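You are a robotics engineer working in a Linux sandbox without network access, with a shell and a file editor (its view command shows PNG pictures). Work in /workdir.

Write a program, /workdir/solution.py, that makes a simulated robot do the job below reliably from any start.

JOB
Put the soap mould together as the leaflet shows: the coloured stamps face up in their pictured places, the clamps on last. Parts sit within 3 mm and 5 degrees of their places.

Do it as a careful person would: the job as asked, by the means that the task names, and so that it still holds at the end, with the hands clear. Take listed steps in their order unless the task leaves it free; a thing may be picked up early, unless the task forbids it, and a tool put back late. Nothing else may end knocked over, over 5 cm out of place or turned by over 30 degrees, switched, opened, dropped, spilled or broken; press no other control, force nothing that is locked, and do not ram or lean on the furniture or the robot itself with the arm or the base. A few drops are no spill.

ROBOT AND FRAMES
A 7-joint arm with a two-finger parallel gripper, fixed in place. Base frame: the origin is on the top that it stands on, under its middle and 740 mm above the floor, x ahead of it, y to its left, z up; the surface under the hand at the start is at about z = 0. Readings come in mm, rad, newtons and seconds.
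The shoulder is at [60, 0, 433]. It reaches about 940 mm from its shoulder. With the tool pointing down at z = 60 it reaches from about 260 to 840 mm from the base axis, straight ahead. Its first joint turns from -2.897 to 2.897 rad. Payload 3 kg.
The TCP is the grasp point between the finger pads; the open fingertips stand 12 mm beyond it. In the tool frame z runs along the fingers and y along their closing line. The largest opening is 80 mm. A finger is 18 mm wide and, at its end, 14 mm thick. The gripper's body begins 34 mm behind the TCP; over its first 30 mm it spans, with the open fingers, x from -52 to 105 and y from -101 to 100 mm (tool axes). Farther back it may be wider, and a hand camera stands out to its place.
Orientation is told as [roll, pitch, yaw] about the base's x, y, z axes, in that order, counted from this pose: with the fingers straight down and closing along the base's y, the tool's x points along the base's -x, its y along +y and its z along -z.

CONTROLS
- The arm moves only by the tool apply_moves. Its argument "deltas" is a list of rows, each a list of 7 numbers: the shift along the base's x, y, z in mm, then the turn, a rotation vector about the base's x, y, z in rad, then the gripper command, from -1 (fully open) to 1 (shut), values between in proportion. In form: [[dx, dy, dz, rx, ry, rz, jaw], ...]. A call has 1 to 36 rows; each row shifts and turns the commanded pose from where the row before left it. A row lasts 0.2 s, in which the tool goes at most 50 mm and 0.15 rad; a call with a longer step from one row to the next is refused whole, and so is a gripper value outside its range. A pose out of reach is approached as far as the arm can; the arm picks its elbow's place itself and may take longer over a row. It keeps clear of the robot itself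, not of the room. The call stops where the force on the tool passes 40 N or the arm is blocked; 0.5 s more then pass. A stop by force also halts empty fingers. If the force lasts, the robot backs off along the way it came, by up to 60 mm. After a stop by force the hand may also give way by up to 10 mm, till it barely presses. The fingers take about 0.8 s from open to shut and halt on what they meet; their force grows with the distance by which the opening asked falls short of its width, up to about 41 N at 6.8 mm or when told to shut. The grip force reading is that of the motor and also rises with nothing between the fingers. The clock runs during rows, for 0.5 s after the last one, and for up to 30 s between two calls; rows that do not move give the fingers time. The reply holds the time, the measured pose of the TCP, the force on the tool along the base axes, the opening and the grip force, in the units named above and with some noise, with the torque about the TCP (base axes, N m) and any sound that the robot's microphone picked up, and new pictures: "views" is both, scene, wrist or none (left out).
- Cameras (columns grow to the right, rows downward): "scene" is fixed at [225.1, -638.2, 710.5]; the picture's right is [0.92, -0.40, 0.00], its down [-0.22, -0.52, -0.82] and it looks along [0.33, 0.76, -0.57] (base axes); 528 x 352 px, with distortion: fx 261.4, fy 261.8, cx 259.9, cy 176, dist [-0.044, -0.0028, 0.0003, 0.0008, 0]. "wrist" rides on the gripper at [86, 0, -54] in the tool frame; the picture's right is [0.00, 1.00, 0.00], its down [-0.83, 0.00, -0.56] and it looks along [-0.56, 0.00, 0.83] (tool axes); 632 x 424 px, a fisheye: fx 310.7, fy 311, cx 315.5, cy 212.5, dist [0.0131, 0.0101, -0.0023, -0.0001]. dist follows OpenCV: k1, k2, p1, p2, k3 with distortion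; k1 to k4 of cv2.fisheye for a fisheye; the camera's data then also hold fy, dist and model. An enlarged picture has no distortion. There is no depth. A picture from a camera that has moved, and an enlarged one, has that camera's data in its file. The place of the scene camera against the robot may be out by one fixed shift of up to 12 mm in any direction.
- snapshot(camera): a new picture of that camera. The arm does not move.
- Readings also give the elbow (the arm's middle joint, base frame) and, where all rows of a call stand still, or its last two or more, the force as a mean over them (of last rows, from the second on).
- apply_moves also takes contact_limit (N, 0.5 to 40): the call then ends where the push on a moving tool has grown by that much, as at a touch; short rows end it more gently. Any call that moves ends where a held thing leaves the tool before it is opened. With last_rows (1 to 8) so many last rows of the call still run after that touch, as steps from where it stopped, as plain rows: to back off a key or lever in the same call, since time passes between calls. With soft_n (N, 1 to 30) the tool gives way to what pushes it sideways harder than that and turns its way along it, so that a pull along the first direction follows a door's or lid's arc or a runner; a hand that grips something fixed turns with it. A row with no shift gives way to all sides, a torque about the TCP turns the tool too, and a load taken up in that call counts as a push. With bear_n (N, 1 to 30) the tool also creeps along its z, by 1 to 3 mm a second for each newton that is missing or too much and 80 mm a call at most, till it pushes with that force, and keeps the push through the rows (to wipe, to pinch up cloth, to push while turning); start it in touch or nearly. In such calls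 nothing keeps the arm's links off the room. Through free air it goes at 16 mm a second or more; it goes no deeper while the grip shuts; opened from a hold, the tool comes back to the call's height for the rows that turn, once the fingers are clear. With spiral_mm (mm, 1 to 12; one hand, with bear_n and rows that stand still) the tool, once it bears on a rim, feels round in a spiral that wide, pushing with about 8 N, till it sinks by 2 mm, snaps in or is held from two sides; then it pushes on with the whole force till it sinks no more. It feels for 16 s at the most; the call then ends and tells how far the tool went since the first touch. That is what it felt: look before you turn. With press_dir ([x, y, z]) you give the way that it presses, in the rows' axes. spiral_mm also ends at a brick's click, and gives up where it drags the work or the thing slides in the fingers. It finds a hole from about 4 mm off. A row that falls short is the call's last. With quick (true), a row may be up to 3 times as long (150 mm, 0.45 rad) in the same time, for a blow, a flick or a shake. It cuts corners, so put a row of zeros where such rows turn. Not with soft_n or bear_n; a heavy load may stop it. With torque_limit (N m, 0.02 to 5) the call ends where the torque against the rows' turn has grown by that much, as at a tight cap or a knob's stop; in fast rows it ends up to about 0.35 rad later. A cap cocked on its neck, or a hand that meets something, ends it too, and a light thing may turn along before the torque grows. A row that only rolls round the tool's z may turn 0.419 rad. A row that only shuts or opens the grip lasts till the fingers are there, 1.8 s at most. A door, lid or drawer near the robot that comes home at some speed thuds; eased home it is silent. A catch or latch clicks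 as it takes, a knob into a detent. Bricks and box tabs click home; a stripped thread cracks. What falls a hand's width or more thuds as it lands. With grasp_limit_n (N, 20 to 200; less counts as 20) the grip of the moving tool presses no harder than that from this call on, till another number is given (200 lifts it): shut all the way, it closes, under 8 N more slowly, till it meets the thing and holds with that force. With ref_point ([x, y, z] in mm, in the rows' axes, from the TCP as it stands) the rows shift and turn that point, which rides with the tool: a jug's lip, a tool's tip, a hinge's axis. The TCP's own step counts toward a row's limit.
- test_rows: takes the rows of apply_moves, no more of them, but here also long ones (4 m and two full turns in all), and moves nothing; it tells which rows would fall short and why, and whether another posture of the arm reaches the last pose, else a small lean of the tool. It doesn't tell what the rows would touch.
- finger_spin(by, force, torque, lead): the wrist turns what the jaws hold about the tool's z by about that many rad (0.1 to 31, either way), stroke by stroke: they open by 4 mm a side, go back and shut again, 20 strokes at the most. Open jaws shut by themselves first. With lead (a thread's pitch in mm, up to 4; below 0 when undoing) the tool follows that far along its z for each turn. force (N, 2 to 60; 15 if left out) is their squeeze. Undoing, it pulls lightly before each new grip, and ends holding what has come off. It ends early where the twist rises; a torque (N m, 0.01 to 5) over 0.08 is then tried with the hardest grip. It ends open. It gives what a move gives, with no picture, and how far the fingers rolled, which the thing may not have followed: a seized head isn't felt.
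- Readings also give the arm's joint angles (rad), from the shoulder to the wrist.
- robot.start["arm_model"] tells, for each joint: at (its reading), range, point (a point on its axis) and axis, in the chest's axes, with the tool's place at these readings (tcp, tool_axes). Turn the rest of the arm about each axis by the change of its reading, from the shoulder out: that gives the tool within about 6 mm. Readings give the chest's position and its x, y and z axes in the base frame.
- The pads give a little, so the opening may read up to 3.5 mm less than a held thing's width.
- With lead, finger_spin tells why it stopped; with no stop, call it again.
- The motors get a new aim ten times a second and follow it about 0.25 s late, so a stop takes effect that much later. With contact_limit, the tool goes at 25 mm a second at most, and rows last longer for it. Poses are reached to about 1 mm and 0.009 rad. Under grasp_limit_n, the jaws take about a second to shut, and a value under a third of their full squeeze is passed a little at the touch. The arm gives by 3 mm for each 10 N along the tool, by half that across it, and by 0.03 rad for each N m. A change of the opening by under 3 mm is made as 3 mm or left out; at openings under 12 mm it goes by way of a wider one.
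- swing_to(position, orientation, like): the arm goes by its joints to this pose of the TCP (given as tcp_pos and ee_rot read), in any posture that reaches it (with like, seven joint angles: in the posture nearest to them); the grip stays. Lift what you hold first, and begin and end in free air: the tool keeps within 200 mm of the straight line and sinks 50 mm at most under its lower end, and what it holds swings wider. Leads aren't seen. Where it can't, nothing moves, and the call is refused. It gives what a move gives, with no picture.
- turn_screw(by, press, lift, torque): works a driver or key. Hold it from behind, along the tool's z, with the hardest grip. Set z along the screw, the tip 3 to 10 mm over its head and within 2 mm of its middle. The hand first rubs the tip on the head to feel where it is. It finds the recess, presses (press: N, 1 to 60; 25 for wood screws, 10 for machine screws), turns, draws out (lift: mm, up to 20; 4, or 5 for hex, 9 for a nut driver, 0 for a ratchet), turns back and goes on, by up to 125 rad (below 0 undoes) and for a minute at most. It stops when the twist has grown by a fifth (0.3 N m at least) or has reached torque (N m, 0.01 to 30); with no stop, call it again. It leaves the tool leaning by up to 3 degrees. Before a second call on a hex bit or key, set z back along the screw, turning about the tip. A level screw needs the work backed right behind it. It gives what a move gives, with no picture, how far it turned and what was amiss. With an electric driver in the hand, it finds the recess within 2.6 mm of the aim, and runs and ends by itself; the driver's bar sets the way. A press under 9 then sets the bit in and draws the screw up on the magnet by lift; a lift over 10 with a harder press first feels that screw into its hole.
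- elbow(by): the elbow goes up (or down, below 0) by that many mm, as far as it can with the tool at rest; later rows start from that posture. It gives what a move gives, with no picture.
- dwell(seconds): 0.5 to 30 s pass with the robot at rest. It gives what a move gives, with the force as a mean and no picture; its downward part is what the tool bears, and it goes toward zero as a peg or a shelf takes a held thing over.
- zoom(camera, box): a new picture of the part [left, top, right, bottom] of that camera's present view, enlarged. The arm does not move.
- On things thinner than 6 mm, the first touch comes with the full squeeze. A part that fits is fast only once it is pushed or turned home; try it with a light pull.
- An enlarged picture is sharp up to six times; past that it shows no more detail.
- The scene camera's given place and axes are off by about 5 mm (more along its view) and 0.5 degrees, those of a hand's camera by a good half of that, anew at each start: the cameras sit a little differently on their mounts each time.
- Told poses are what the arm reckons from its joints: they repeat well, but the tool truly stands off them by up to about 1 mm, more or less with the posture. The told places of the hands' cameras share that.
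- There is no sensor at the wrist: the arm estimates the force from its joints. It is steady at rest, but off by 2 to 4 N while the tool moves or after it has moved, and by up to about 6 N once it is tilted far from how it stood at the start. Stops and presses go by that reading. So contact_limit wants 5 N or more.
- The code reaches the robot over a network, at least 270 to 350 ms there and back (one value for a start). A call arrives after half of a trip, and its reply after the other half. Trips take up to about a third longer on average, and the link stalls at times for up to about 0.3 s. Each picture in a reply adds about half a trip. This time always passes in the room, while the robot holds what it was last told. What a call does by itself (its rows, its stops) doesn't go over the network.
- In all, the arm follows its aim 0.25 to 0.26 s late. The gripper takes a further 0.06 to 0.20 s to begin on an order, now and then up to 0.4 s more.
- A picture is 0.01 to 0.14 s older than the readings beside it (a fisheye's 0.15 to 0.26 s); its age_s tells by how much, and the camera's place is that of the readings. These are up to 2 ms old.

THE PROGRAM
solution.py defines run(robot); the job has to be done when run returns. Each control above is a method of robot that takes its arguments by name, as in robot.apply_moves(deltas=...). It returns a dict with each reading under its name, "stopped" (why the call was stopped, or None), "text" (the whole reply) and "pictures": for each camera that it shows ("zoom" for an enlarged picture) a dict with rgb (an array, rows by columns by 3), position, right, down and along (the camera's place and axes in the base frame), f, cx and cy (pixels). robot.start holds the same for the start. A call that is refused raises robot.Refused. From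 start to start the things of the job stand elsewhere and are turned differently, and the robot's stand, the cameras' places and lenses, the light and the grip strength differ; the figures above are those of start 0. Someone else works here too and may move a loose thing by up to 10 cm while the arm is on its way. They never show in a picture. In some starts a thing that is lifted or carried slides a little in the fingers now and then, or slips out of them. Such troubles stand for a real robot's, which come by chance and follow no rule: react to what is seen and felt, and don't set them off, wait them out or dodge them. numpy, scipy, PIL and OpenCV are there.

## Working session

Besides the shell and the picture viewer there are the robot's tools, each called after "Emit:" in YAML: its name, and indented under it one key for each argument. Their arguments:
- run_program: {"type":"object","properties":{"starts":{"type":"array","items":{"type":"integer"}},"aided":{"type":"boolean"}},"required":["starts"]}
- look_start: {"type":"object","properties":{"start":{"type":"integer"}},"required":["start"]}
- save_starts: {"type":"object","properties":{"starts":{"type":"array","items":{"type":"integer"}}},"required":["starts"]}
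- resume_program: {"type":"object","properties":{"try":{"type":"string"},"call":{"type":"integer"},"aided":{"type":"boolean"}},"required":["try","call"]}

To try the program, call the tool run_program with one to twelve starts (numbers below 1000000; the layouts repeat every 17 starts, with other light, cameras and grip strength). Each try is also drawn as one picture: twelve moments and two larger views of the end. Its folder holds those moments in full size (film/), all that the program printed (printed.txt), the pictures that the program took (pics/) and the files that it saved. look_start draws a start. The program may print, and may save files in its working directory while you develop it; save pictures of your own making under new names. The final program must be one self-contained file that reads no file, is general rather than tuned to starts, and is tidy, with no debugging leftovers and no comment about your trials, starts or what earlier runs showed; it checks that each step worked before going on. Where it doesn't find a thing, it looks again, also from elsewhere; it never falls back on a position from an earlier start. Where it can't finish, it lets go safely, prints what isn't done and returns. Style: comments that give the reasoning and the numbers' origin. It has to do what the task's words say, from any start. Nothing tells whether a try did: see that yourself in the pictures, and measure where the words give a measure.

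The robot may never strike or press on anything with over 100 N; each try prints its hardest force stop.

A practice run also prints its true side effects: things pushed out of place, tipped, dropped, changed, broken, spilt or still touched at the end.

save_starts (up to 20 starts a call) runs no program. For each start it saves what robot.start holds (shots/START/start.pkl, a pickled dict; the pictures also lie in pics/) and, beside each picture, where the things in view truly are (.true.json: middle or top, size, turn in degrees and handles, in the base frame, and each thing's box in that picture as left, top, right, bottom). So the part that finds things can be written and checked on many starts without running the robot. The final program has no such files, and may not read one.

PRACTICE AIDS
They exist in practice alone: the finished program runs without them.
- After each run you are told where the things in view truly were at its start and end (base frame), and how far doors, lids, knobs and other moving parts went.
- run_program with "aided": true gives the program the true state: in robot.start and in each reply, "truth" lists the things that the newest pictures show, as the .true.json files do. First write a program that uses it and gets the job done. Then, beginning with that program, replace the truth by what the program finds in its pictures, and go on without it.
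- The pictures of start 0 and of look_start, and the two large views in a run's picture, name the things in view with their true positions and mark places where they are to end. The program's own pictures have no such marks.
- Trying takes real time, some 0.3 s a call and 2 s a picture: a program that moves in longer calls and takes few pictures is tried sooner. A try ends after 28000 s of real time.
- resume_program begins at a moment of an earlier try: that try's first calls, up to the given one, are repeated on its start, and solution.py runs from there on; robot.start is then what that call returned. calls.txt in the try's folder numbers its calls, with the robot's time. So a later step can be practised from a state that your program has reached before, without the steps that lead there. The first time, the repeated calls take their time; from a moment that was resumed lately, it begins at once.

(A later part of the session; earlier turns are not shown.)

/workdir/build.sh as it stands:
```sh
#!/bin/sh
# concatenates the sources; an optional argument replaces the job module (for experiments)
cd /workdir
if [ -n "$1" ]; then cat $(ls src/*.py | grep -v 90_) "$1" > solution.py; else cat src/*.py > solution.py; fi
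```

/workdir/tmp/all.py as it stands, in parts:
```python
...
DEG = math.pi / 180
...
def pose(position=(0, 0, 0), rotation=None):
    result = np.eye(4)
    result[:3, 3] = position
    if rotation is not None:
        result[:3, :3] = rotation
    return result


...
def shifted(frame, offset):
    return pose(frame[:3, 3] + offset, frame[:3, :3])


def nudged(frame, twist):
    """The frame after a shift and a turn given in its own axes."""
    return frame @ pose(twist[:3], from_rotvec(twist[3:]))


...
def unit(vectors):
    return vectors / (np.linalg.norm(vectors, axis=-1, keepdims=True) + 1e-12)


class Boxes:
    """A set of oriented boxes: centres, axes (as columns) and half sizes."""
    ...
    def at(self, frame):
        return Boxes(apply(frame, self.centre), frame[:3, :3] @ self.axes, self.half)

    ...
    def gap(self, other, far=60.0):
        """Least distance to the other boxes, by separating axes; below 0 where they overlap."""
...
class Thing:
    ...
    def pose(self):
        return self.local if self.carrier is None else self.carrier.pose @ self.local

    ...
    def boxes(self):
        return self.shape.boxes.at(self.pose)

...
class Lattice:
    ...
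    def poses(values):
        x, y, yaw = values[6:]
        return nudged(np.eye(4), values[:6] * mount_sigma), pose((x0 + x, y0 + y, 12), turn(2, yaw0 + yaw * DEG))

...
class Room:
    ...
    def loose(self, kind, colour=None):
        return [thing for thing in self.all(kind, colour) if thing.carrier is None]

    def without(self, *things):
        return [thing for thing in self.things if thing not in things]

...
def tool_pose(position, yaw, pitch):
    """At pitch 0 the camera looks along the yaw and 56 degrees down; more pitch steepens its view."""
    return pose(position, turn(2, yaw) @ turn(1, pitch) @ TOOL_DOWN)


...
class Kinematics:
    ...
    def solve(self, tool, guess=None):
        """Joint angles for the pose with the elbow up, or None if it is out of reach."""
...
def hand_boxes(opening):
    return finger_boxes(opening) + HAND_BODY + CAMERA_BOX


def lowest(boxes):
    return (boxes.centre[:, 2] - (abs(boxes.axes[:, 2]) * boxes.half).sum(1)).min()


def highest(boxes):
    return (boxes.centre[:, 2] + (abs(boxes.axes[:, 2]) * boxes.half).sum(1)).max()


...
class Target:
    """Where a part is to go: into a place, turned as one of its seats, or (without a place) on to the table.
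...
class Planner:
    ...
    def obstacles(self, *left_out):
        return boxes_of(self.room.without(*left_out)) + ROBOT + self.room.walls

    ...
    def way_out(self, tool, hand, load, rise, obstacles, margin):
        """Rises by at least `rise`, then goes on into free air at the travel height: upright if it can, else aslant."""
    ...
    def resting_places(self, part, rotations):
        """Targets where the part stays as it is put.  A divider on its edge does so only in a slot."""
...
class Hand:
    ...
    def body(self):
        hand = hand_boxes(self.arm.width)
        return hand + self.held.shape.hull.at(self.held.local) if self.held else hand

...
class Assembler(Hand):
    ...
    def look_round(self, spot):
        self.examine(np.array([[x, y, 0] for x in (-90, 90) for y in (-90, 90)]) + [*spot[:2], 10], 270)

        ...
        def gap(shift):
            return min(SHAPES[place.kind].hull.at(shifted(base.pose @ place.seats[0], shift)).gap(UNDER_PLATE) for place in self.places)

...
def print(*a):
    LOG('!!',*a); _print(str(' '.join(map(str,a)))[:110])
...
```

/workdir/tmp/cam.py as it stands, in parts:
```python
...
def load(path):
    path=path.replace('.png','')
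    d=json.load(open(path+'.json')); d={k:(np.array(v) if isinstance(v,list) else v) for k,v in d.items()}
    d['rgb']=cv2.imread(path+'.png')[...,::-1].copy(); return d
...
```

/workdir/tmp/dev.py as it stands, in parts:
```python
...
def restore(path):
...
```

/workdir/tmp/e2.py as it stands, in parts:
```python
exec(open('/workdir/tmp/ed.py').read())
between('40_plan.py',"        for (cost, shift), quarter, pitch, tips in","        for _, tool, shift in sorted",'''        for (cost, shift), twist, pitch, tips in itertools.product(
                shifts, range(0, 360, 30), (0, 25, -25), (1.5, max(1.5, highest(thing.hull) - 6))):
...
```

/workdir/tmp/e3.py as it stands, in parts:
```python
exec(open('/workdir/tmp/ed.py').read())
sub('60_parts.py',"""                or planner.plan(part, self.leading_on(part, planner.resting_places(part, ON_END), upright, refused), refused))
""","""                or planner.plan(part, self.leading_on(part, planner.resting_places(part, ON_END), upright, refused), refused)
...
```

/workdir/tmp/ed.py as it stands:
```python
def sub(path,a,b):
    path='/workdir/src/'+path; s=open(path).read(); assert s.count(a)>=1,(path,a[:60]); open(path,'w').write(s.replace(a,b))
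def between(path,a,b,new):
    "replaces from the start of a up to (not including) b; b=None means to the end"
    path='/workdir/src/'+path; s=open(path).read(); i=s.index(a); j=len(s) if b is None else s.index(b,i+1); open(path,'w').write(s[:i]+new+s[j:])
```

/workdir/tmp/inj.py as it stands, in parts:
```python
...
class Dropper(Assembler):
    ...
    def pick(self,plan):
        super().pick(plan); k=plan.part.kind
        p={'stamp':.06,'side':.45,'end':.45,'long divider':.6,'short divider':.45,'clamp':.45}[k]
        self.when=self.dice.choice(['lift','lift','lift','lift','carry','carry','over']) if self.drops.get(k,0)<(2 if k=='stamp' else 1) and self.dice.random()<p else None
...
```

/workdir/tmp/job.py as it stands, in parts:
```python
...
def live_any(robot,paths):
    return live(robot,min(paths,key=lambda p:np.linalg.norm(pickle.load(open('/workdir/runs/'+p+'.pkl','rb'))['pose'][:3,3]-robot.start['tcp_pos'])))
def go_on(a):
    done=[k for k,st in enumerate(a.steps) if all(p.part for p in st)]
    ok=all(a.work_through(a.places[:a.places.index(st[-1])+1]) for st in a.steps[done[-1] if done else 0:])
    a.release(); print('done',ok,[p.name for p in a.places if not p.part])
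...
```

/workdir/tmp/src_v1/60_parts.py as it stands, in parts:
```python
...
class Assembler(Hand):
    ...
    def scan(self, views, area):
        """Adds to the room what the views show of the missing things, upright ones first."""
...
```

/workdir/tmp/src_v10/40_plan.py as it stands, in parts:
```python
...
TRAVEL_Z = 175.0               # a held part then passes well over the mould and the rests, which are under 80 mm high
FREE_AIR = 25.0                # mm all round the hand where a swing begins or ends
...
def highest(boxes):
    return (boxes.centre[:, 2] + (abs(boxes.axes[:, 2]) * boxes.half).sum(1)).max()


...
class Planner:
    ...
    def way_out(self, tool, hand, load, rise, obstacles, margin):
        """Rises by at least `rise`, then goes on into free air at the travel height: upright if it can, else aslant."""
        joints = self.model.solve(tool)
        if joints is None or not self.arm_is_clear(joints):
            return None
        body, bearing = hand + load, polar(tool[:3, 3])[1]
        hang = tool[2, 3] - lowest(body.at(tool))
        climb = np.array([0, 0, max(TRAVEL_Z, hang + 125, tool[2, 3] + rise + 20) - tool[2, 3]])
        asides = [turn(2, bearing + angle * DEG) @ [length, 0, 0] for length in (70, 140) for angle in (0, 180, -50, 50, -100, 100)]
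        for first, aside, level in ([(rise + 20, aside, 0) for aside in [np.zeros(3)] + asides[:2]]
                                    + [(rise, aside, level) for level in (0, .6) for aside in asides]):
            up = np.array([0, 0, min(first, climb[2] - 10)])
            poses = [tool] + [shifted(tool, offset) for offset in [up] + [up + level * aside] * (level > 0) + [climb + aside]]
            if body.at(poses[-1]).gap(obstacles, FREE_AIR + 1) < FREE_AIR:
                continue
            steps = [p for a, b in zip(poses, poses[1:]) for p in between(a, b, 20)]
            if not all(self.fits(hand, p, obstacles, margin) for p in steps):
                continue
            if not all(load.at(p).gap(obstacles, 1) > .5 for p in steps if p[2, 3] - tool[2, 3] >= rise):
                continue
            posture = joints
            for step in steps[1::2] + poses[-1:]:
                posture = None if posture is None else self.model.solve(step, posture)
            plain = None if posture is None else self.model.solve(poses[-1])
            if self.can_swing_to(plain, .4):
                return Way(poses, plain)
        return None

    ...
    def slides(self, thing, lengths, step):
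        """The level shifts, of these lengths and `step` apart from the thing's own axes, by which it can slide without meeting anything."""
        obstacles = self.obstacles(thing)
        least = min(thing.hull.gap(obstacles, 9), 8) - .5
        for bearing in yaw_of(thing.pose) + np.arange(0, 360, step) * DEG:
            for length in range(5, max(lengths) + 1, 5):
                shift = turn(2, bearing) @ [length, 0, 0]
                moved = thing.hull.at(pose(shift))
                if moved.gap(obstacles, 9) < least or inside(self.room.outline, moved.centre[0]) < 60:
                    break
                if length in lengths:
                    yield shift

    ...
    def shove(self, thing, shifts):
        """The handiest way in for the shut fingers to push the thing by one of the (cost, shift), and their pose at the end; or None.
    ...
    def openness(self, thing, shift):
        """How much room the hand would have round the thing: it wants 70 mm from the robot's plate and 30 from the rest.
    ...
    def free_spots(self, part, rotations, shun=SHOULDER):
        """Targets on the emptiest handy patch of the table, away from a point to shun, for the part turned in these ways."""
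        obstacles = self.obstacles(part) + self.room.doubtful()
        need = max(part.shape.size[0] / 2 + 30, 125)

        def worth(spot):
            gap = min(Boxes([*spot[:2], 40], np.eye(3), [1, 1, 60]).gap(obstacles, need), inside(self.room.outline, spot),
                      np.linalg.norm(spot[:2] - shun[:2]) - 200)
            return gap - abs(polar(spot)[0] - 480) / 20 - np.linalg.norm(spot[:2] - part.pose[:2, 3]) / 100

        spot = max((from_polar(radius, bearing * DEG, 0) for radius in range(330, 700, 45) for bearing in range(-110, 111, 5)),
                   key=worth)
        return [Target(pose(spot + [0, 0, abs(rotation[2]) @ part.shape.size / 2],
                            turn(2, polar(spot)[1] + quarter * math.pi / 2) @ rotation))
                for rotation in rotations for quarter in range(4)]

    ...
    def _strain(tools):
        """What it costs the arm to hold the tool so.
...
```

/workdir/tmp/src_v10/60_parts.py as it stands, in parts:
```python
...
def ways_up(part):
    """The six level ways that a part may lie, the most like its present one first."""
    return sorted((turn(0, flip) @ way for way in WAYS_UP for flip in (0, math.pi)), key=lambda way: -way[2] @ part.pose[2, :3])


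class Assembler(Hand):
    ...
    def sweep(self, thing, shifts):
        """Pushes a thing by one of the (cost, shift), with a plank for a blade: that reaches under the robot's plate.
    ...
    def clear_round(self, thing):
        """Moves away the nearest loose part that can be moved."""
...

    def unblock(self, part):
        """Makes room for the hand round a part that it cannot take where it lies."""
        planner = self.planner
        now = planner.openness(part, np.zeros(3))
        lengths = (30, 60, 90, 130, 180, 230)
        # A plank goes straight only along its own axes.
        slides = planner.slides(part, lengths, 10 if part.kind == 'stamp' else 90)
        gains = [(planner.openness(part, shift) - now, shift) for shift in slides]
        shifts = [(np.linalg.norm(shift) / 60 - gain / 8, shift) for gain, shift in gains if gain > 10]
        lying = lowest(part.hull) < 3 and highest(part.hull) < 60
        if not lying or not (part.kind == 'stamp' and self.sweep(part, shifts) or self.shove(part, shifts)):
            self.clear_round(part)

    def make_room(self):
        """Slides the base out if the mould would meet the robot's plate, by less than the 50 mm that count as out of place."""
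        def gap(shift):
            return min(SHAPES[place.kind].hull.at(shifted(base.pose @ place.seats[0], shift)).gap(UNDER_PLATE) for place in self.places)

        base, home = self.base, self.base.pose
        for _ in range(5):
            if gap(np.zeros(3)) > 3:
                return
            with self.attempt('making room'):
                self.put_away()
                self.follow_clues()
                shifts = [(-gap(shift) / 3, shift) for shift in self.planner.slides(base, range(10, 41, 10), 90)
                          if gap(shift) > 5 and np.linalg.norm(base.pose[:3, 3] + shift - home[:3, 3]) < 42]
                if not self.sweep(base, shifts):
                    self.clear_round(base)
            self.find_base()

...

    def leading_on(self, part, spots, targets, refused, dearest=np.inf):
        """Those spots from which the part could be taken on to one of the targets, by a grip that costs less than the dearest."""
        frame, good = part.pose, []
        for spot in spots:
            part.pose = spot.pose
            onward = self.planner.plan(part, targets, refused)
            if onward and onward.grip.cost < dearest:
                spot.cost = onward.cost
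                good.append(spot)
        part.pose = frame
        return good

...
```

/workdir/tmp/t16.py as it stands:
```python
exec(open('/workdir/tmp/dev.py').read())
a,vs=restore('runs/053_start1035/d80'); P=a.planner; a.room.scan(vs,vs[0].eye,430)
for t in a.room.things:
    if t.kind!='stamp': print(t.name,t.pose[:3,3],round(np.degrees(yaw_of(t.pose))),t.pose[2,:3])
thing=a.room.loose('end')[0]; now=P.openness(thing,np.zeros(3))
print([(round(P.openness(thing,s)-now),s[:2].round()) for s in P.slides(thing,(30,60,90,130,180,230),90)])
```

View /workdir/tmp/a.png

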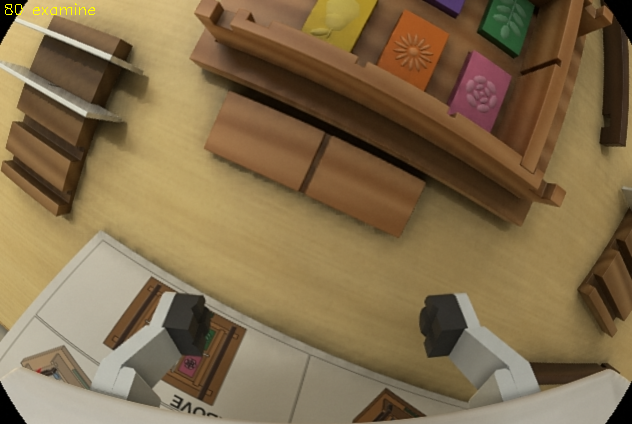

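```bash
cd /workdir && cat > tmp/e4.py <<'E'
exec(open('/workdir/tmp/ed.py').read())
sub('40_plan.py',"""                if moved.gap(obstacles, 9) < least or""","""                # It may brush along what it lies beside at up to 2 degrees.
                if moved.gap(obstacles, 9) < least - length / 30 or""")
E
python3 tmp/e4.py; cat >> tmp/t16.py <<'E'
gains=[(P.openness(thing,s)-now,s) for s in P.slides(thing,(30,60,90,130,180,230),90)]
t=time.time(); r=P.shove(thing,[(np.linalg.norm(s)/60-g/8,s) for g,s in gains if g>10])
print('  shove',r and (r[0].poses[0][:3,3],r[1][:3,3],r[1][:3,2]),f'{time.time()-t:.1f}s')
E
python3 tmp/t16.py | tail -2
```

```text
[(0, array([-0., 30.])), (-1, array([-1., 60.])), (-1, array([-1., 90.])), (-1, array([ -2., 130.])), (-1, array([ -3., 180.])), (0, array([  0., -30.])), (1, array([  1., -60.])), (24, array([30.,  0.])), (24, array([60.,  1.])), (11, array([90.,  1.]))]
  shove None 0.6s
```

```bash
cd /workdir && cat > tmp/e5.py <<'E'
exec(open('/workdir/tmp/ed.py').read())
between('60_parts.py',"    def unblock(","    def make_room(",'''    def unblock(self, part):
        """Makes room for the hand round a part that it cannot take where it lies."""
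        planner, stamp, shifts = self.planner, part.kind == 'stamp', []
        now, away = planner.openness(part, np.zeros(3)), planner.resting_places(part, ways_up(part)[:1])
        # A plank goes straight only along its own axes, and it is enough if one of its ends comes free.
        for shift in planner.slides(part, (30, 60, 90, 130, 180, 230), 10 if stamp else 90):
            freed = not stamp and self.leading_on(part, [Target(shifted(part.pose, shift))], away)
            gain = planner.openness(part, shift) - now + 15 * bool(freed)
            if gain > 10:
                shifts.append((np.linalg.norm(shift) / 60 - gain / 8, shift))
        lying = lowest(part.hull) < 3 and highest(part.hull) < 60
        if not lying or not (stamp and self.sweep(part, shifts) or self.shove(part, shifts)):
            self.clear_round(part)

''')
sub('60_parts.py',"def leading_on(self, part, spots, targets, refused, dearest","def leading_on(self, part, spots, targets, refused=(), dearest")
E
python3 tmp/e5.py; cat > tmp/t16.py <<'E'
exec(open('/workdir/tmp/dev.py').read())
a,vs=restore('runs/053_start1035/d80'); P=a.planner; a.room.scan(vs,vs[0].eye,430)
thing=a.room.loose('end')[0]
def sh(part,shifts):
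    print([(round(c,1),s[:2].round()) for c,s in shifts]); r=P.shove(part,shifts); print('  shove',r and (r[0].poses[0][:3,3],r[1][:3,3],r[1][:3,2],r[1][:3,0])); return True
a.shove=sh; t=time.time(); a.unblock(thing); print(time.time()-t)
E
python3 tmp/t16.py
```

```text
[(np.float64(0.4), array([ -2., 130.])), (np.float64(1.3), array([ -3., 180.])), (np.float64(-2.5), array([30.,  0.])), (np.float64(-3.9), array([60.,  1.])), (np.float64(0.1), array([90.,  1.]))]
  shove None
4.219182968139648
```

```bash
cd /workdir && cat >> tmp/t16.py <<'E'
shift=np.array([-2,130,0.]); ahead=unit(shift); hand=hand_boxes(0); obstacles=P.obstacles(thing)
for q in range(0,360,30):
  for pitch in (0,25,-25):
    tool=tool_pose(thing.pose[:3,3],math.atan2(shift[1],shift[0])+q*DEG,pitch*DEG); tool[2,3]+=6-lowest(hand.at(tool))
    start=next(s for s in (shifted(tool,-b*ahead) for b in itertools.count(0,3)) if hand.at(s).gap(thing.hull)>8); end=shifted(start,shift+8*ahead)
    steps=[start]+between(start,end,15)
    g={}
    for t in a.room.without(thing): g[t.name]=min(g.get(t.name,99),round(min(hand.at(s).gap(t.boxes) for s in steps)))
    print(q,pitch,{k:v for k,v in g.items() if v<3},P.model.solve(end) is not None,bool(P.way_out(start,hand,Boxes(),17,obstacles+thing.hull,2)))
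E
python3 tmp/t16.py | tail -36
```

```text
0 0 {'side': -18} True False
0 25 {'side': -27} True False
0 -25 {'short rest': 2, 'short divider': -5, 'side': -27} True False
30 0 {'side': -18} True True
30 25 {'side': -27} True False
30 -25 {'short rest': 1, 'short divider': -3, 'side': -27} True True
60 0 {'short divider': -1, 'side': -12} True True
60 25 {'side': -27} True False
60 -25 {'short divider': -11, 'side': -5} True True
90 0 {'short divider': -1, 'side': -6} True True
90 25 {'short divider': -3, 'side': -16, 'end': -3} False False
90 -25 {'short divider': -8} True True
120 0 {'short divider': 0, 'side': -14, 'end': -8} True False
120 25 {'short divider': -7, 'side': -27, 'end': -5} False False
120 -25 {'side': -7, 'end': 0} True True
150 0 {'side': -18, 'end': -3} False False
150 25 {'short divider': -9, 'side': -27} False False
150 -25 {'side': -27, 'end': -16} True False
180 0 {'side': -18} False False
180 25 {'short divider': -8, 'side': -27} True True
180 -25 {'side': -27} False False
210 0 {'side': -18, 'end': -6} True True
210 25 {'short divider': -13, 'side': -27} True True
210 -25 {'base': -2, 'pink stamp': -6, 'orange stamp': -5, 'yellow stamp': -1, 'side': -27, 'end': -17} False False
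240 0 {'short divider': -1, 'side': -12} True True
240 25 {'short divider': -11, 'side': -5} True True
240 -25 {'base': -2, 'pink stamp': -10, 'orange stamp': -10, 'yellow stamp': -10, 'side': -27, 'end': -2} False False
270 0 {'short divider': -1} True True
270 25 {'short divider': -8} True True
270 -25 {'base': -2, 'short divider': -3, 'orange stamp': -10, 'yellow stamp': -10, 'side': -10, 'end': -3} False False
300 0 {'short divider': 0, 'side': -14, 'end': -8} True False
300 25 {'side': -7, 'end': 0} True True
300 -25 {'base': -2, 'short divider': -7, 'yellow stamp': -10, 'side': -27, 'end': -5} False False
330 0 {'side': -18, 'end': -3} True False
330 25 {'side': -27, 'end': -16} True False
330 -25 {'base': -2, 'short divider': -9, 'side': -27} False False
```

```bash
cd /workdir && cat > tmp/e6.py <<'E'
exec(open('/workdir/tmp/ed.py').read())
between('40_plan.py',"        for (cost, shift), twist, pitch, tips in","        for _, tool, shift in sorted",'''        for (cost, shift), twist, pitch, roll, tips in itertools.product(
                shifts, range(0, 360, 30), range(-30, 31, 15), (0, 15, -15), (1.5, max(1.5, highest(thing.hull) - 6))):
            tool = tool_pose(thing.pose[:3, 3], math.atan2(shift[1], shift[0]) + twist * DEG, pitch * DEG)
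            tool = nudged(tool, [0, 0, 0, roll * DEG, 0, 0])
            tool[2, 3] += tips - lowest(hand.at(tool))
            # A finger's corner would turn the thing more than a face does.
            trials.append((cost + self._strain(tool[None])[0] + tips / 10 + (twist % 90 > 0), tool, shift))
''')
E
python3 tmp/e6.py; python3 tmp/t16.py | head -3;  python3 tmp/callof.py 053_start1035 80; (cat tmp/live.py; cat <<'E'
def run(robot):
    a=live_any(robot,['053_start1035/d76'])
    a.look_round(a.arm.pose[:3,3])
    go_on(a)
E
) > tmp/job.py; ./build.sh tmp/job.py; python3 tmp/callof.py 053_start1035 76
```

```text
[(np.float64(0.4), array([ -2., 130.])), (np.float64(1.3), array([ -3., 180.])), (np.float64(-2.5), array([30.,  0.])), (np.float64(-3.9), array([60.,  1.])), (np.float64(0.1), array([90.,  1.]))]
  shove (array([425.75,  66.41,  16.97]), array([423.45, 204.39,  16.97]), array([ 0.  , -0.26, -0.97]), array([-1.  , -0.02,  0.  ]))
4.958040475845337
80 examine ['431']
76 examine ['404']
```

Emit:
resume_program:
  try: "053_start1035"
  call: 404
  aided: true

```text
start 1035: the program ran to its end; ended at 1703 s after 331 calls; force stops 0; side effects: none; picture: runs/054_start1035/film.png
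truly, at the start (base frame, mm): pink soap stamp middle [487.0, -234.0, 6.0], turned -176.0 degrees; orange soap stamp middle [183.0, -43.0, 6.0], turned -120.0 degrees; yellow soap stamp middle [217.0, -142.0, 6.0], turned -91.0 degrees; green soap stamp middle [152.0, -221.0, 6.0], turned -122.0 degrees; purple soap stamp middle [345.0, -215.0, 6.0], turned 161.0 degrees; blue soap stamp middle [318.0, -77.0, 6.0], turned -68.0 degrees; dark mould clamp middle [168.0, 394.0, 14.0], turned -165.0 degrees; dark mould clamp middle [496.0, 537.0, 14.0], turned 101.0 degrees; long divider middle [313.0, 552.0, 29.0], turned -105.0 degrees; mould side middle [360.0, 540.0, 33.0], turned -105.0 degrees; mould side middle [406.0, 528.0, 33.0], turned 75.0 degrees; short divider middle [411.0, -61.0, 29.0], turned -92.0 degrees; short divider middle [453.0, -63.0, 29.0], turned -92.0 degrees; mould end middle [438.0, 176.0, 23.0], turned -84.0 degrees; mould end middle [506.0, 135.0, 23.0], turned -97.0 degrees; leaflet middle [657.0, 233.0, 133.0], turned -93.0 degrees
truly, at the end (base frame, mm): pink soap stamp middle [325.0, 256.0, 26.0], turned -90.0 degrees; orange soap stamp middle [325.0, 200.0, 26.0], turned -90.0 degrees; yellow soap stamp middle [326.0, 145.0, 26.0], turned -90.0 degrees; green soap stamp middle [250.0, 256.0, 26.0], turned -90.0 degrees; purple soap stamp middle [250.0, 200.0, 26.0], turned -90.0 degrees; blue soap stamp middle [250.0, 144.0, 26.0], turned -90.0 degrees; dark mould clamp middle [288.0, 91.0, 62.0], turned 0.0 degrees; dark mould clamp middle [287.0, 309.0, 62.0], turned -180.0 degrees; long divider middle [287.0, 200.0, 47.0], turned -90.0 degrees; mould side middle [208.0, 200.0, 43.0], turned -90.0 degrees; mould side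 middle [368.0, 200.0, 43.0], turned 90.0 degrees; short divider middle [288.0, 172.0, 47.0], turned 180.0 degrees; short divider middle [288.0, 228.0, 47.0], turned 0.0 degrees; mould end middle [288.0, 112.0, 47.0], turned 180.0 degrees; mould end middle [287.0, 288.0, 47.0], turned 180.0 degrees; soap mould base middle [284.0, 200.0, 12.0], turned -90.0 degrees
end: the end slipped out
done True []
```

```bash
cd /workdir && grep -v "true-est\|near\|width\|held\|sight\|locate" runs/054_start1035/log.txt | head -16 | cut -c1-150; for r in 1023 1028; do grep -v "true-est\|near \|width\|  held\|sight\|locate\|try (\|SOUND" runs/053_start$r/log.txt | grep -n -A9 "slid too\|not where" | cut -c1-130 | tail -42; done
```

```text
end t=899
[d3]  inspect 0.71 [424.  174.7   6.2] up [0. 1. 0.] [ 0.6 -0.3 -0.4 -0.1 -0.   0. ]
  shove end [425.9  66.7  17. ] [423.5 204.6  17. ] [ 0.  -0.3 -1. ]
  pushed [ -3.1 137.2  -0.1] [0.6, -0.8, 0.8] None
[d4]  inspect 0.74 [423.1 295.1   6. ] up [0. 1. 0.] [-8.9 -0.2  1.9 -0.1 -0.2  0.2]
  shove end [424.6 190.1  13.5] [424.1 228.1  13.5] [ 0.  0. -1.]
  pushed [-0.1 37.7 -0.6] [1.1, -0.9, 1.0] None
[d5]  inspect 0.75 [423.5 320.5   6.2] up [0. 1. 0.] [-4.3  0.3  0.5 -0.2  0.2  0.1]
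  plan 19.7 aside [58.9 11.   0. ] lean 40 bite 10
[d8]  inspect 0.66 [ 60.4 510.6  78.9] up [-1.  0.  0.] [ -0.1   0.5  -0.4   0.1 179.8   1.3]
  plan 6.4 aside [-3.   0.  17.9] lean 60 bite 20
[d11]  inspect 0.68 [ 59.8 510.4  22.2] up [-0. -0.  1.] [-0.  -0.6 -0.8 -0.3  1.   0.1]
  plan 1.5 seat [ 1.   0.  16.4] lean 11 bite 20
!! end: the end slipped out
[d13][d14]  inspect 0.74 [ 32.  509.2   6.8] up [0. 1. 0.] [ 0.4  1.6 -0.  -0.2 -0.   0.2]
  plan 14.1 aside [ 3.  10.9  0. ] lean 30 bite 10
19:[d17][d18][d19]!! orange stamp: the orange stamp is not where it was
20-[d20][d21]  inspect 0.76 [293.1 233.2  28.8] up [-0.  0.  1.] [ 0.3 -0.3 -0.9 -5.8  1.2 -0.1]
21-  plan 3.6 seat [ 0.   0.  12.5] lean 1 bite 5
22-  STOP stopped in row 4: the held thing left the tool; the commanded pose is now the measured one [291.7 234.7  71.1]
23-!! orange stamp: the orange stamp slipped out
24-[d23][d24]  gone blue stamp [268.7 -63.6   7.1]
25-  inspect 0.82 [292.2 239.   28.2] up [-0. -0.  1.] [-0.5  0.2 -1.2 -2.1  1.3  0.1]
26-  plan 5.7 seat [-2.1  0.  13.9] lean 18 bite 6
27-yellow stamp t=454
28-[d30][d31]  inspect 0.85 [176.7 -98.7   5.2] up [0. 0. 1.] [ 0.2  0.4 -1.2  0.1 -0.3  0.2]
--
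83:[d102]!! side: the side is not where it was
84-[d103]  inspect 0.41 [ 655.6 -180.4    6. ] up [ 0.  1. -0.] [ 2.7  1.7  0.3  0.  -0.2  0.6]
85-  plan 21.2 aside [23.9 15.   0. ] lean 40 bite 6
86-[d106]  inspect 0.24 [ 578.6 -301.7  125.6] up [ 1.  0. -0.] [-1.4  1.2 -0.7 -1.1 -0.5 -0.2]
87-  plan 12.5 aside [121.4   0.   12.1] lean 20 bite 20
88-[d109]  inspect 0.59 [ 580.6 -301.8   27.8] up [-0. -0.  1.] [ 0.8  1.2  0.8 -0.3  0.4 -0.4]
89-  plan 1.2 seat [-1.   0.  20.4] lean 10 bite 20
90-end t=1567
91-[d116]  inspect 0.72 [ 14.8 508.2  24.1] up [ 0. -0.  1.] [-0.6  0.2 -0.9 -1.1 -0.8 -0.2]
92-  plan 1.2 seat [ 1.   0.  16.4] lean 9 bite 20
--
118:!! long divider: the long divider has slid too far in the fingers
119-[d160]  inspect 0.68 [291.3 565.7  92.8] up [-1.  0.  0.] [   0.1    0.4    3.3   -1.2   -1.3 -178.8]
120-  plan 7.1 aside [-94.9   0.    3. ] lean 29 bite 6
121-short divider t=2211
122-[d169]  inspect 0.83 [392.3 -31.3  22.3] up [-0. -0.  1.] [-2.6  0.5 -7.2 -0.4 -0.2  0.2]
123-  plan 1.9 seat [-20.   0.  21.] lean 0 bite 14
124-  INJECT short divider [391.9 -30.7  72.6]
125-!! short divider: the short divider slipped out
126-[d171][d172]  inspect 0.71 [393.5 -31.3  21.5] up [-0.   0.1  1. ] [ 2.1 -0.3 -2.1  0.   2.  -0.2]
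127-  plan 1.6 seat [20.  0. 15.] lean 5 bite 20
--
137:[d199]!! clamp: the clamp is not where it was
138-[d200]  inspect 0.44 [-98.5 458.4   8. ] up [ 0. -1.  0.] [ -0.4   1.3  -0.2   0.1   0.4 179.6]
139-  plan 14.1 aside [ 13.  -10.9   0. ] lean 30 bite 10
140-[d203]  inspect 0.46 [-21.6 455.9 105.2] up [-1. -0. -0.] [  1.2   2.1  -0.8  -0.    1.8 179.5]
141-  plan 7.7 aside [-13.    0.    8.9] lean 60 bite 20
142-[d206]  inspect 0.53 [-19.7 457.9  14.1] up [ 0. -0.  1.] [-1.3 -0.   0.1 -0.  -0.1 -0.2]
143-  plan 2.5 seat [-21.    0.   17.4] lean 10 bite 10
144-!! OK
16:[d23]!! green stamp: the green stamp is not where it was
17-[d24]  inspect 0.89 [  72.5 -243.7    5.6] up [-0. -0.  1.] [ 0.3  0.5  0.1 -0.1  0.3 -0. ]
18-  plan 4.6 seat [ 0.   1.  12.9] lean 10 bite 6
19-  INJECT green stamp [  77.3 -319.3  163. ]
20-!! green stamp: the green stamp slipped out
21-[d26][d27]  inspect 0.88 [  80.8 -335.3    5.3] up [ 0.  0. -1.] [  0.3   0.1   0.  180.   -0.2  -0. ]
22-  plan 2.4 aside [ 0.   0.  -7.5] lean 0 bite 10
23-[d30]  inspect 0.87 [  19.9 -464.     5.7] up [-0. -0. -1.] [ 0.5 -0.3 -0.2  0.2 -0.1  0.2]
24-  plan 16.0 aside [  3.    0.  -10.4] lean 30 bite 10
25-  refused 7 [-1.7  0.5  0.   2.1  0.   1.1 -3.1] [-1.2  0.5 -0.2  2.2 -1.   1.2 -0.4] [  19.7 -466.1  174.7] [  29.8 -464.1  17
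--
49:[d70]!! side: the side is not where it was
50-[d71]  inspect 0.67 [-166.5 -427.1    6.9] up [ 0.  1. -0.] [ 0.4  1.   0.5  0.2 -0.4  0.4]
51-  plan 14.0 aside [ 3.  10.9  0. ] lean 30 bite 10
52-  refused 7 [-2.3  0.4  0.1  2.3  0.6  0.8  0.6] [-2.2  0.3  0.2  2.3  1.   1.3 -2.6] [-168.4 -425.6  174.6] [ -31.5 -456.   25
53:[d74]!! side: the side is not where it was
54-[d75]  inspect 0.65 [ 126.  -474.2    6.6] up [-0.  1. -0.] [-0.3 -0.1  0.3  0.1 -0.1 -0.3]
55-  plan 14.0 aside [-3.  10.9  0. ] lean 30 bite 10
56-  refused 7 [-1.7  0.3  0.2  2.4  1.   0.6  0.8] [-2.2  0.3  0.2  2.3  1.   1.3 -2.6] [ 124.2 -473.4  175.7] [ -31.5 -456.   25
57-[d78]  inspect 0.49 [ -20.8 -457.9  127.6] up [-1. -0.  0.] [-0.6 -0.6  0.4  0.7 -0.1 -0.2]
58-  plan 4.9 seat [-121.9    0.     3. ] lean 30 bite 20
59-end t=1115
60-[d85]  inspect 0.62 [ 314.4 -429.4   29.6] up [0. 0. 1.] [ 1.2  0.1 -0.2 -0.7 -0.4 -0.5]
61-  plan 1.3 seat [ 1.   0.  16.4] lean 10 bite 20
62-  INJECT end [ 314.5 -429.3  113. ]
--
78:[d109]!! long divider: the long divider is not where it was
79-[d110][d111][d112][d113]  inspect 0.76 [630.5 112.   29.6] up [-0. -0.  1.] [ 0.   0.1  0.2 -0.1 -0.  -0. ]
80-  plan 1.6 seat [-10.   0.  15.] lean 0 bite 20
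81-short divider t=1485
82-[d121]  inspect 0.83 [ 253.1 -371.5   26.8] up [0. 0. 1.] [-1.1  0.7 -2.5  0.2 -0.   0.1]
83-  plan 1.6 seat [-20.   0.  15.] lean 0 bite 20
84-  INJECT short divider [ 252.8 -370.9   75.4]
85-!! short divider: the short divider slipped out
86-[d123][d124]  inspect 0.70 [ 223.3 -342.2   27.3] up [-0.  0.  1.] [-1.   1.1 -2.2  0.1  0.2  0. ]
87-  plan 1.6 seat [20.  0. 15.] lean 0 bite 20
```

```bash
cd /workdir && grep -n -A26 "INJECT side" runs/053_start1028/log.txt | cut -c1-140 | grep -v refused; grep -h -B4 "up \[ *-\?1\. " runs/053*/log.txt runs/05[014]*/log.txt | grep "true-est" | head -30
```

```text
164:  INJECT side [713.8  60.5 156.1]
165-  SOUND None 787.5
166-!! side: the side slipped out
167-[d60][d61]  inspect 0.47 [669.9  87.4  33.7] up [0.  0.1 1. ] [-0.3  1.7 -0.9  5.   0.2 -0.1]
168-    true-est [-0.6 -0.4 -0.7] tilt 5 est 5.5
169-  plan 2.8 seat [-1.   0.  30.4] lean 12 bite 10
170-[d62]  near 0.85 [-0.   0.3 -0.3  0.1  0.3 -0. ]
171-  width 11.6
172-[d63]  held 0.86 [ 0.3 -0.7 -0.3 -0.9 -0.1 -0.1]
173-    true-est [ 0.9 -0.4 -0.6] tilt 1 est 0.7
174-[m29]  locate 0.80 0 0 [ 0.2  0.8 -0.9  0.  -0.1 -0.2]
175-[d64]  held 0.84 [ 0.2  0.5  0.2  0.  -0.2  0.3]
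176-    true-est [ 0.3 -0.3 -0.9] tilt 0 est 0.1
177-[m30]  try (0.8, 0, 0) above 15.9/inf beside 1.2 [ 0.9  0.2 15.9  0.1 -0.  -0.2] None [0.4, -1.6, 1.0]
178-[d65]  held 0.82 [-0.  -0.1  0.7 -0.2 -0.2 -0. ]
179-    true-est [ 1.1  0.4 -0.7] tilt 0 est 0.3
180-[m31]  try (0.8, 0, 0) above 1.7/4.2 beside 0.7 [ 0.1 -0.5  1.1 -0.2 -0.3  0. ] None [0.2, -2.2, 1.4]
181-[d66][m32]  sight side 0.85 0.8 
182-side t=854
183-[d67]  inspect 0.69 [697.8  76.5  26.8] up [-0. -1.  0.] [  0.    5.1   0.5 -23.8   0.1   0.4]
184-    true-est [0.5 0.8 0.1] tilt 90 est 89.8
185-  plan 15.0 aside [  3.  -14.9   0. ] lean 30 bite 6
186-[d68]  near 0.82 [ 0.2  0.8 -0.  -0.1 -0.2 -0.1]
187-  width 53.8
188-[d69]  held 0.86 [ 0.3  0.4 -0.  -0.1  0.   0. ]
189-    true-est [-0.7 -0.4 -0.8] tilt 90 est 89.9
190-[d70]!! side: the side is not where it was
    true-est [-0.7  0.3  0.4] tilt 90 est 90.0
    true-est [-0.1 -1.3 -0.1] tilt 89 est 89.7
    true-est [-0.2  2.2  0.7] tilt 90 est 89.9
    true-est [-0.7 -1.8  1.3] tilt 90 est 89.9
    true-est [-0.8  1.  -0.4] tilt 90 est 89.9
    true-est [ 0.  -2.2  1.9] tilt 90 est 90.0
    true-est [ 0.2 -0.   1. ] tilt 90 est 89.9
    true-est [ 1.6 -0.   0.3] tilt 90 est 90.0
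    true-est [ 0.1  0.6 -0.9] tilt 90 est 90.0
    true-est [-0.3 -0.3  0.1] tilt 91 est 89.0
    true-est [ 0.9  0.1 -0.5] tilt 90 est 89.9
    true-est [-0.4  1.1 -0.4] tilt 90 est 90.0
    true-est [-0.1  0.5 -0.2] tilt 90 est 89.8
    true-est [0.5 0.1 0.1] tilt 90 est 89.7
    true-est [12.2  0.4 -6.5] tilt 82 est 89.8
    true-est [0.1 0.7 0.3] tilt 89 est 89.5
    true-est [-0.2  0.1 -0. ] tilt 90 est 89.9
```

```bash
cd /workdir && cat > tmp/e7.py <<'E'
exec(open('/workdir/tmp/ed.py').read())
sub('40_plan.py',"""(abs(boxes.axes[:, 2]) * boxes.half).sum(1)).max()""","""(abs(boxes.axes[:, 2]) * boxes.half).sum(1)).max(initial=0)""")
sub('40_plan.py',"""        hang = tool[2, 3] - lowest(body.at(tool))
        climb = np.array([0, 0, max(TRAVEL_Z, hang + 125, tool[2, 3] + rise + 20) - tool[2, 3]])
""","""        # The load has to get over the other things, and the empty hand over the load as it stands.
        climb = np.array([0, 0, max(TRAVEL_Z - tool[2, 3], 125 - lowest(body.at(tool)), rise + 20,
                                    highest(load.at(tool)) + FREE_AIR - lowest(hand.at(tool)))])
""")
sub('40_plan.py',"""        need = max(part.shape.size[0] / 2 + 30, 125)
""","""        # What stands on end needs room to fall.
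        need = max(part.shape.size[0] * (1 + abs(rotations[0][2, 0])) / 2 + 30, 125)
""")
E
python3 tmp/e7.py; cat tmp/pl.py | head -30; (python3 tmp/pl.py 17 18 19 20 21 22 23 24 > tmp/p1.txt & python3 tmp/pl.py 25 26 27 28 29 30 31 32 33 > tmp/p2.txt; wait); grep -c . tmp/p1.txt tmp/p2.txt; grep -h NONE tmp/p1.txt tmp/p2.txt | cut -c1-250
```

```text
# plans every step of a layout from the truth
exec(open('/workdir/tmp/dev.py').read())
LOG=lambda *a:None
a,_=restore('runs/034_start120/d37')
for n in map(int,sys.argv[1:]):
    vs,tr,st=survey(n); vs[0].camera.table=table_colour(vs); R=a.room=a.planner.room=Room(); R.find_table(vs); R.things=truth_things(tr)
    a.base=R.all('base')[0]; a.places=[p for s in leaflet_steps(a.base) for p in s]; out=[]; t0=time.time(); base=a.base
    if n==20: a.base.pose=shifted(a.base.pose,[35,0,0])
    for radius, pitch, bearings in ((360, 38, (85, 50, 17, -17, -50, -85)), (530, 16, (-60, -25, 10, 45, 78))):
        for b in bearings:
            tool=tool_pose(from_polar(radius,b*DEG,400),b*DEG,pitch*DEG)
            g=hand_boxes(80).at(tool).gap(R.walls+boxes_of(R.all('leaflet')),40)
            if g<25 or not a.planner.arm_is_clear(a.arm.model.solve(tool)): out.append(f'survey{radius},{b}:{g:.0f}')
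    corner=(math.degrees(yaw_of(base.pose)-polar(base.pose[:3,3])[1])+135)%90-90
    for tw in (corner,corner+180):
        v=a.planner.vantage(apply(base.pose,.75*base.shape.corners()+[0,0,20]),240,[tw],80)
        out.append(str(v and apply(inverse(base.pose),(v[0]@a.planner.mount)[:3,3]).round().astype(int)))
    for place in a.places:
        parts=R.loose(place.kind,place.colour)
        if not parts: out.append(place.name+' ABSENT'); continue
        plans=[a.planner.plan(p,targets_in(place)) for p in parts]; part=parts[int(np.argmin([p.cost if p else 99 for p in plans]))]; h=''
        for twists,aside in (((0,180),0),((90,-90),70)):
            if not a.planner.vantage(apply(part.pose,part.shape.corners(12)),220,twists,aside): h+='V'
        for _ in range(4):
            plan=a.plan_for(part,place,[])
            if not plan: h+='NONE'; break
            part.pose=plan.target.pose
            if plan.target.place is place: h+=f'{plan.grip.cost:.0f}' if h or plan.grip.cost>(4.5 if place.kind=='stamp' else 3.5) else ''; break
            h+='>'; place.eased=part.pose[2,2]>.5
        if h: out.append(f'{place.name.replace(" stamp","")} {h}')
tmp/p1.txt:8
tmp/p2.txt:9
9 11s [109 -85 260], [-109   85  260], orange >3, yellow NONE, blue >3, side >1
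11 10s [-132  -47  260], [ 52 137 260], pink >3, yellow NONE, blue >4
```

```bash
cd /workdir && cp -r src tmp/src_v11 && sed -i "s/p={'stamp':.06/p={'stamp':.12/" tmp/inj.py && ./build.sh tmp/inj.py
```

```text
(no output)
```

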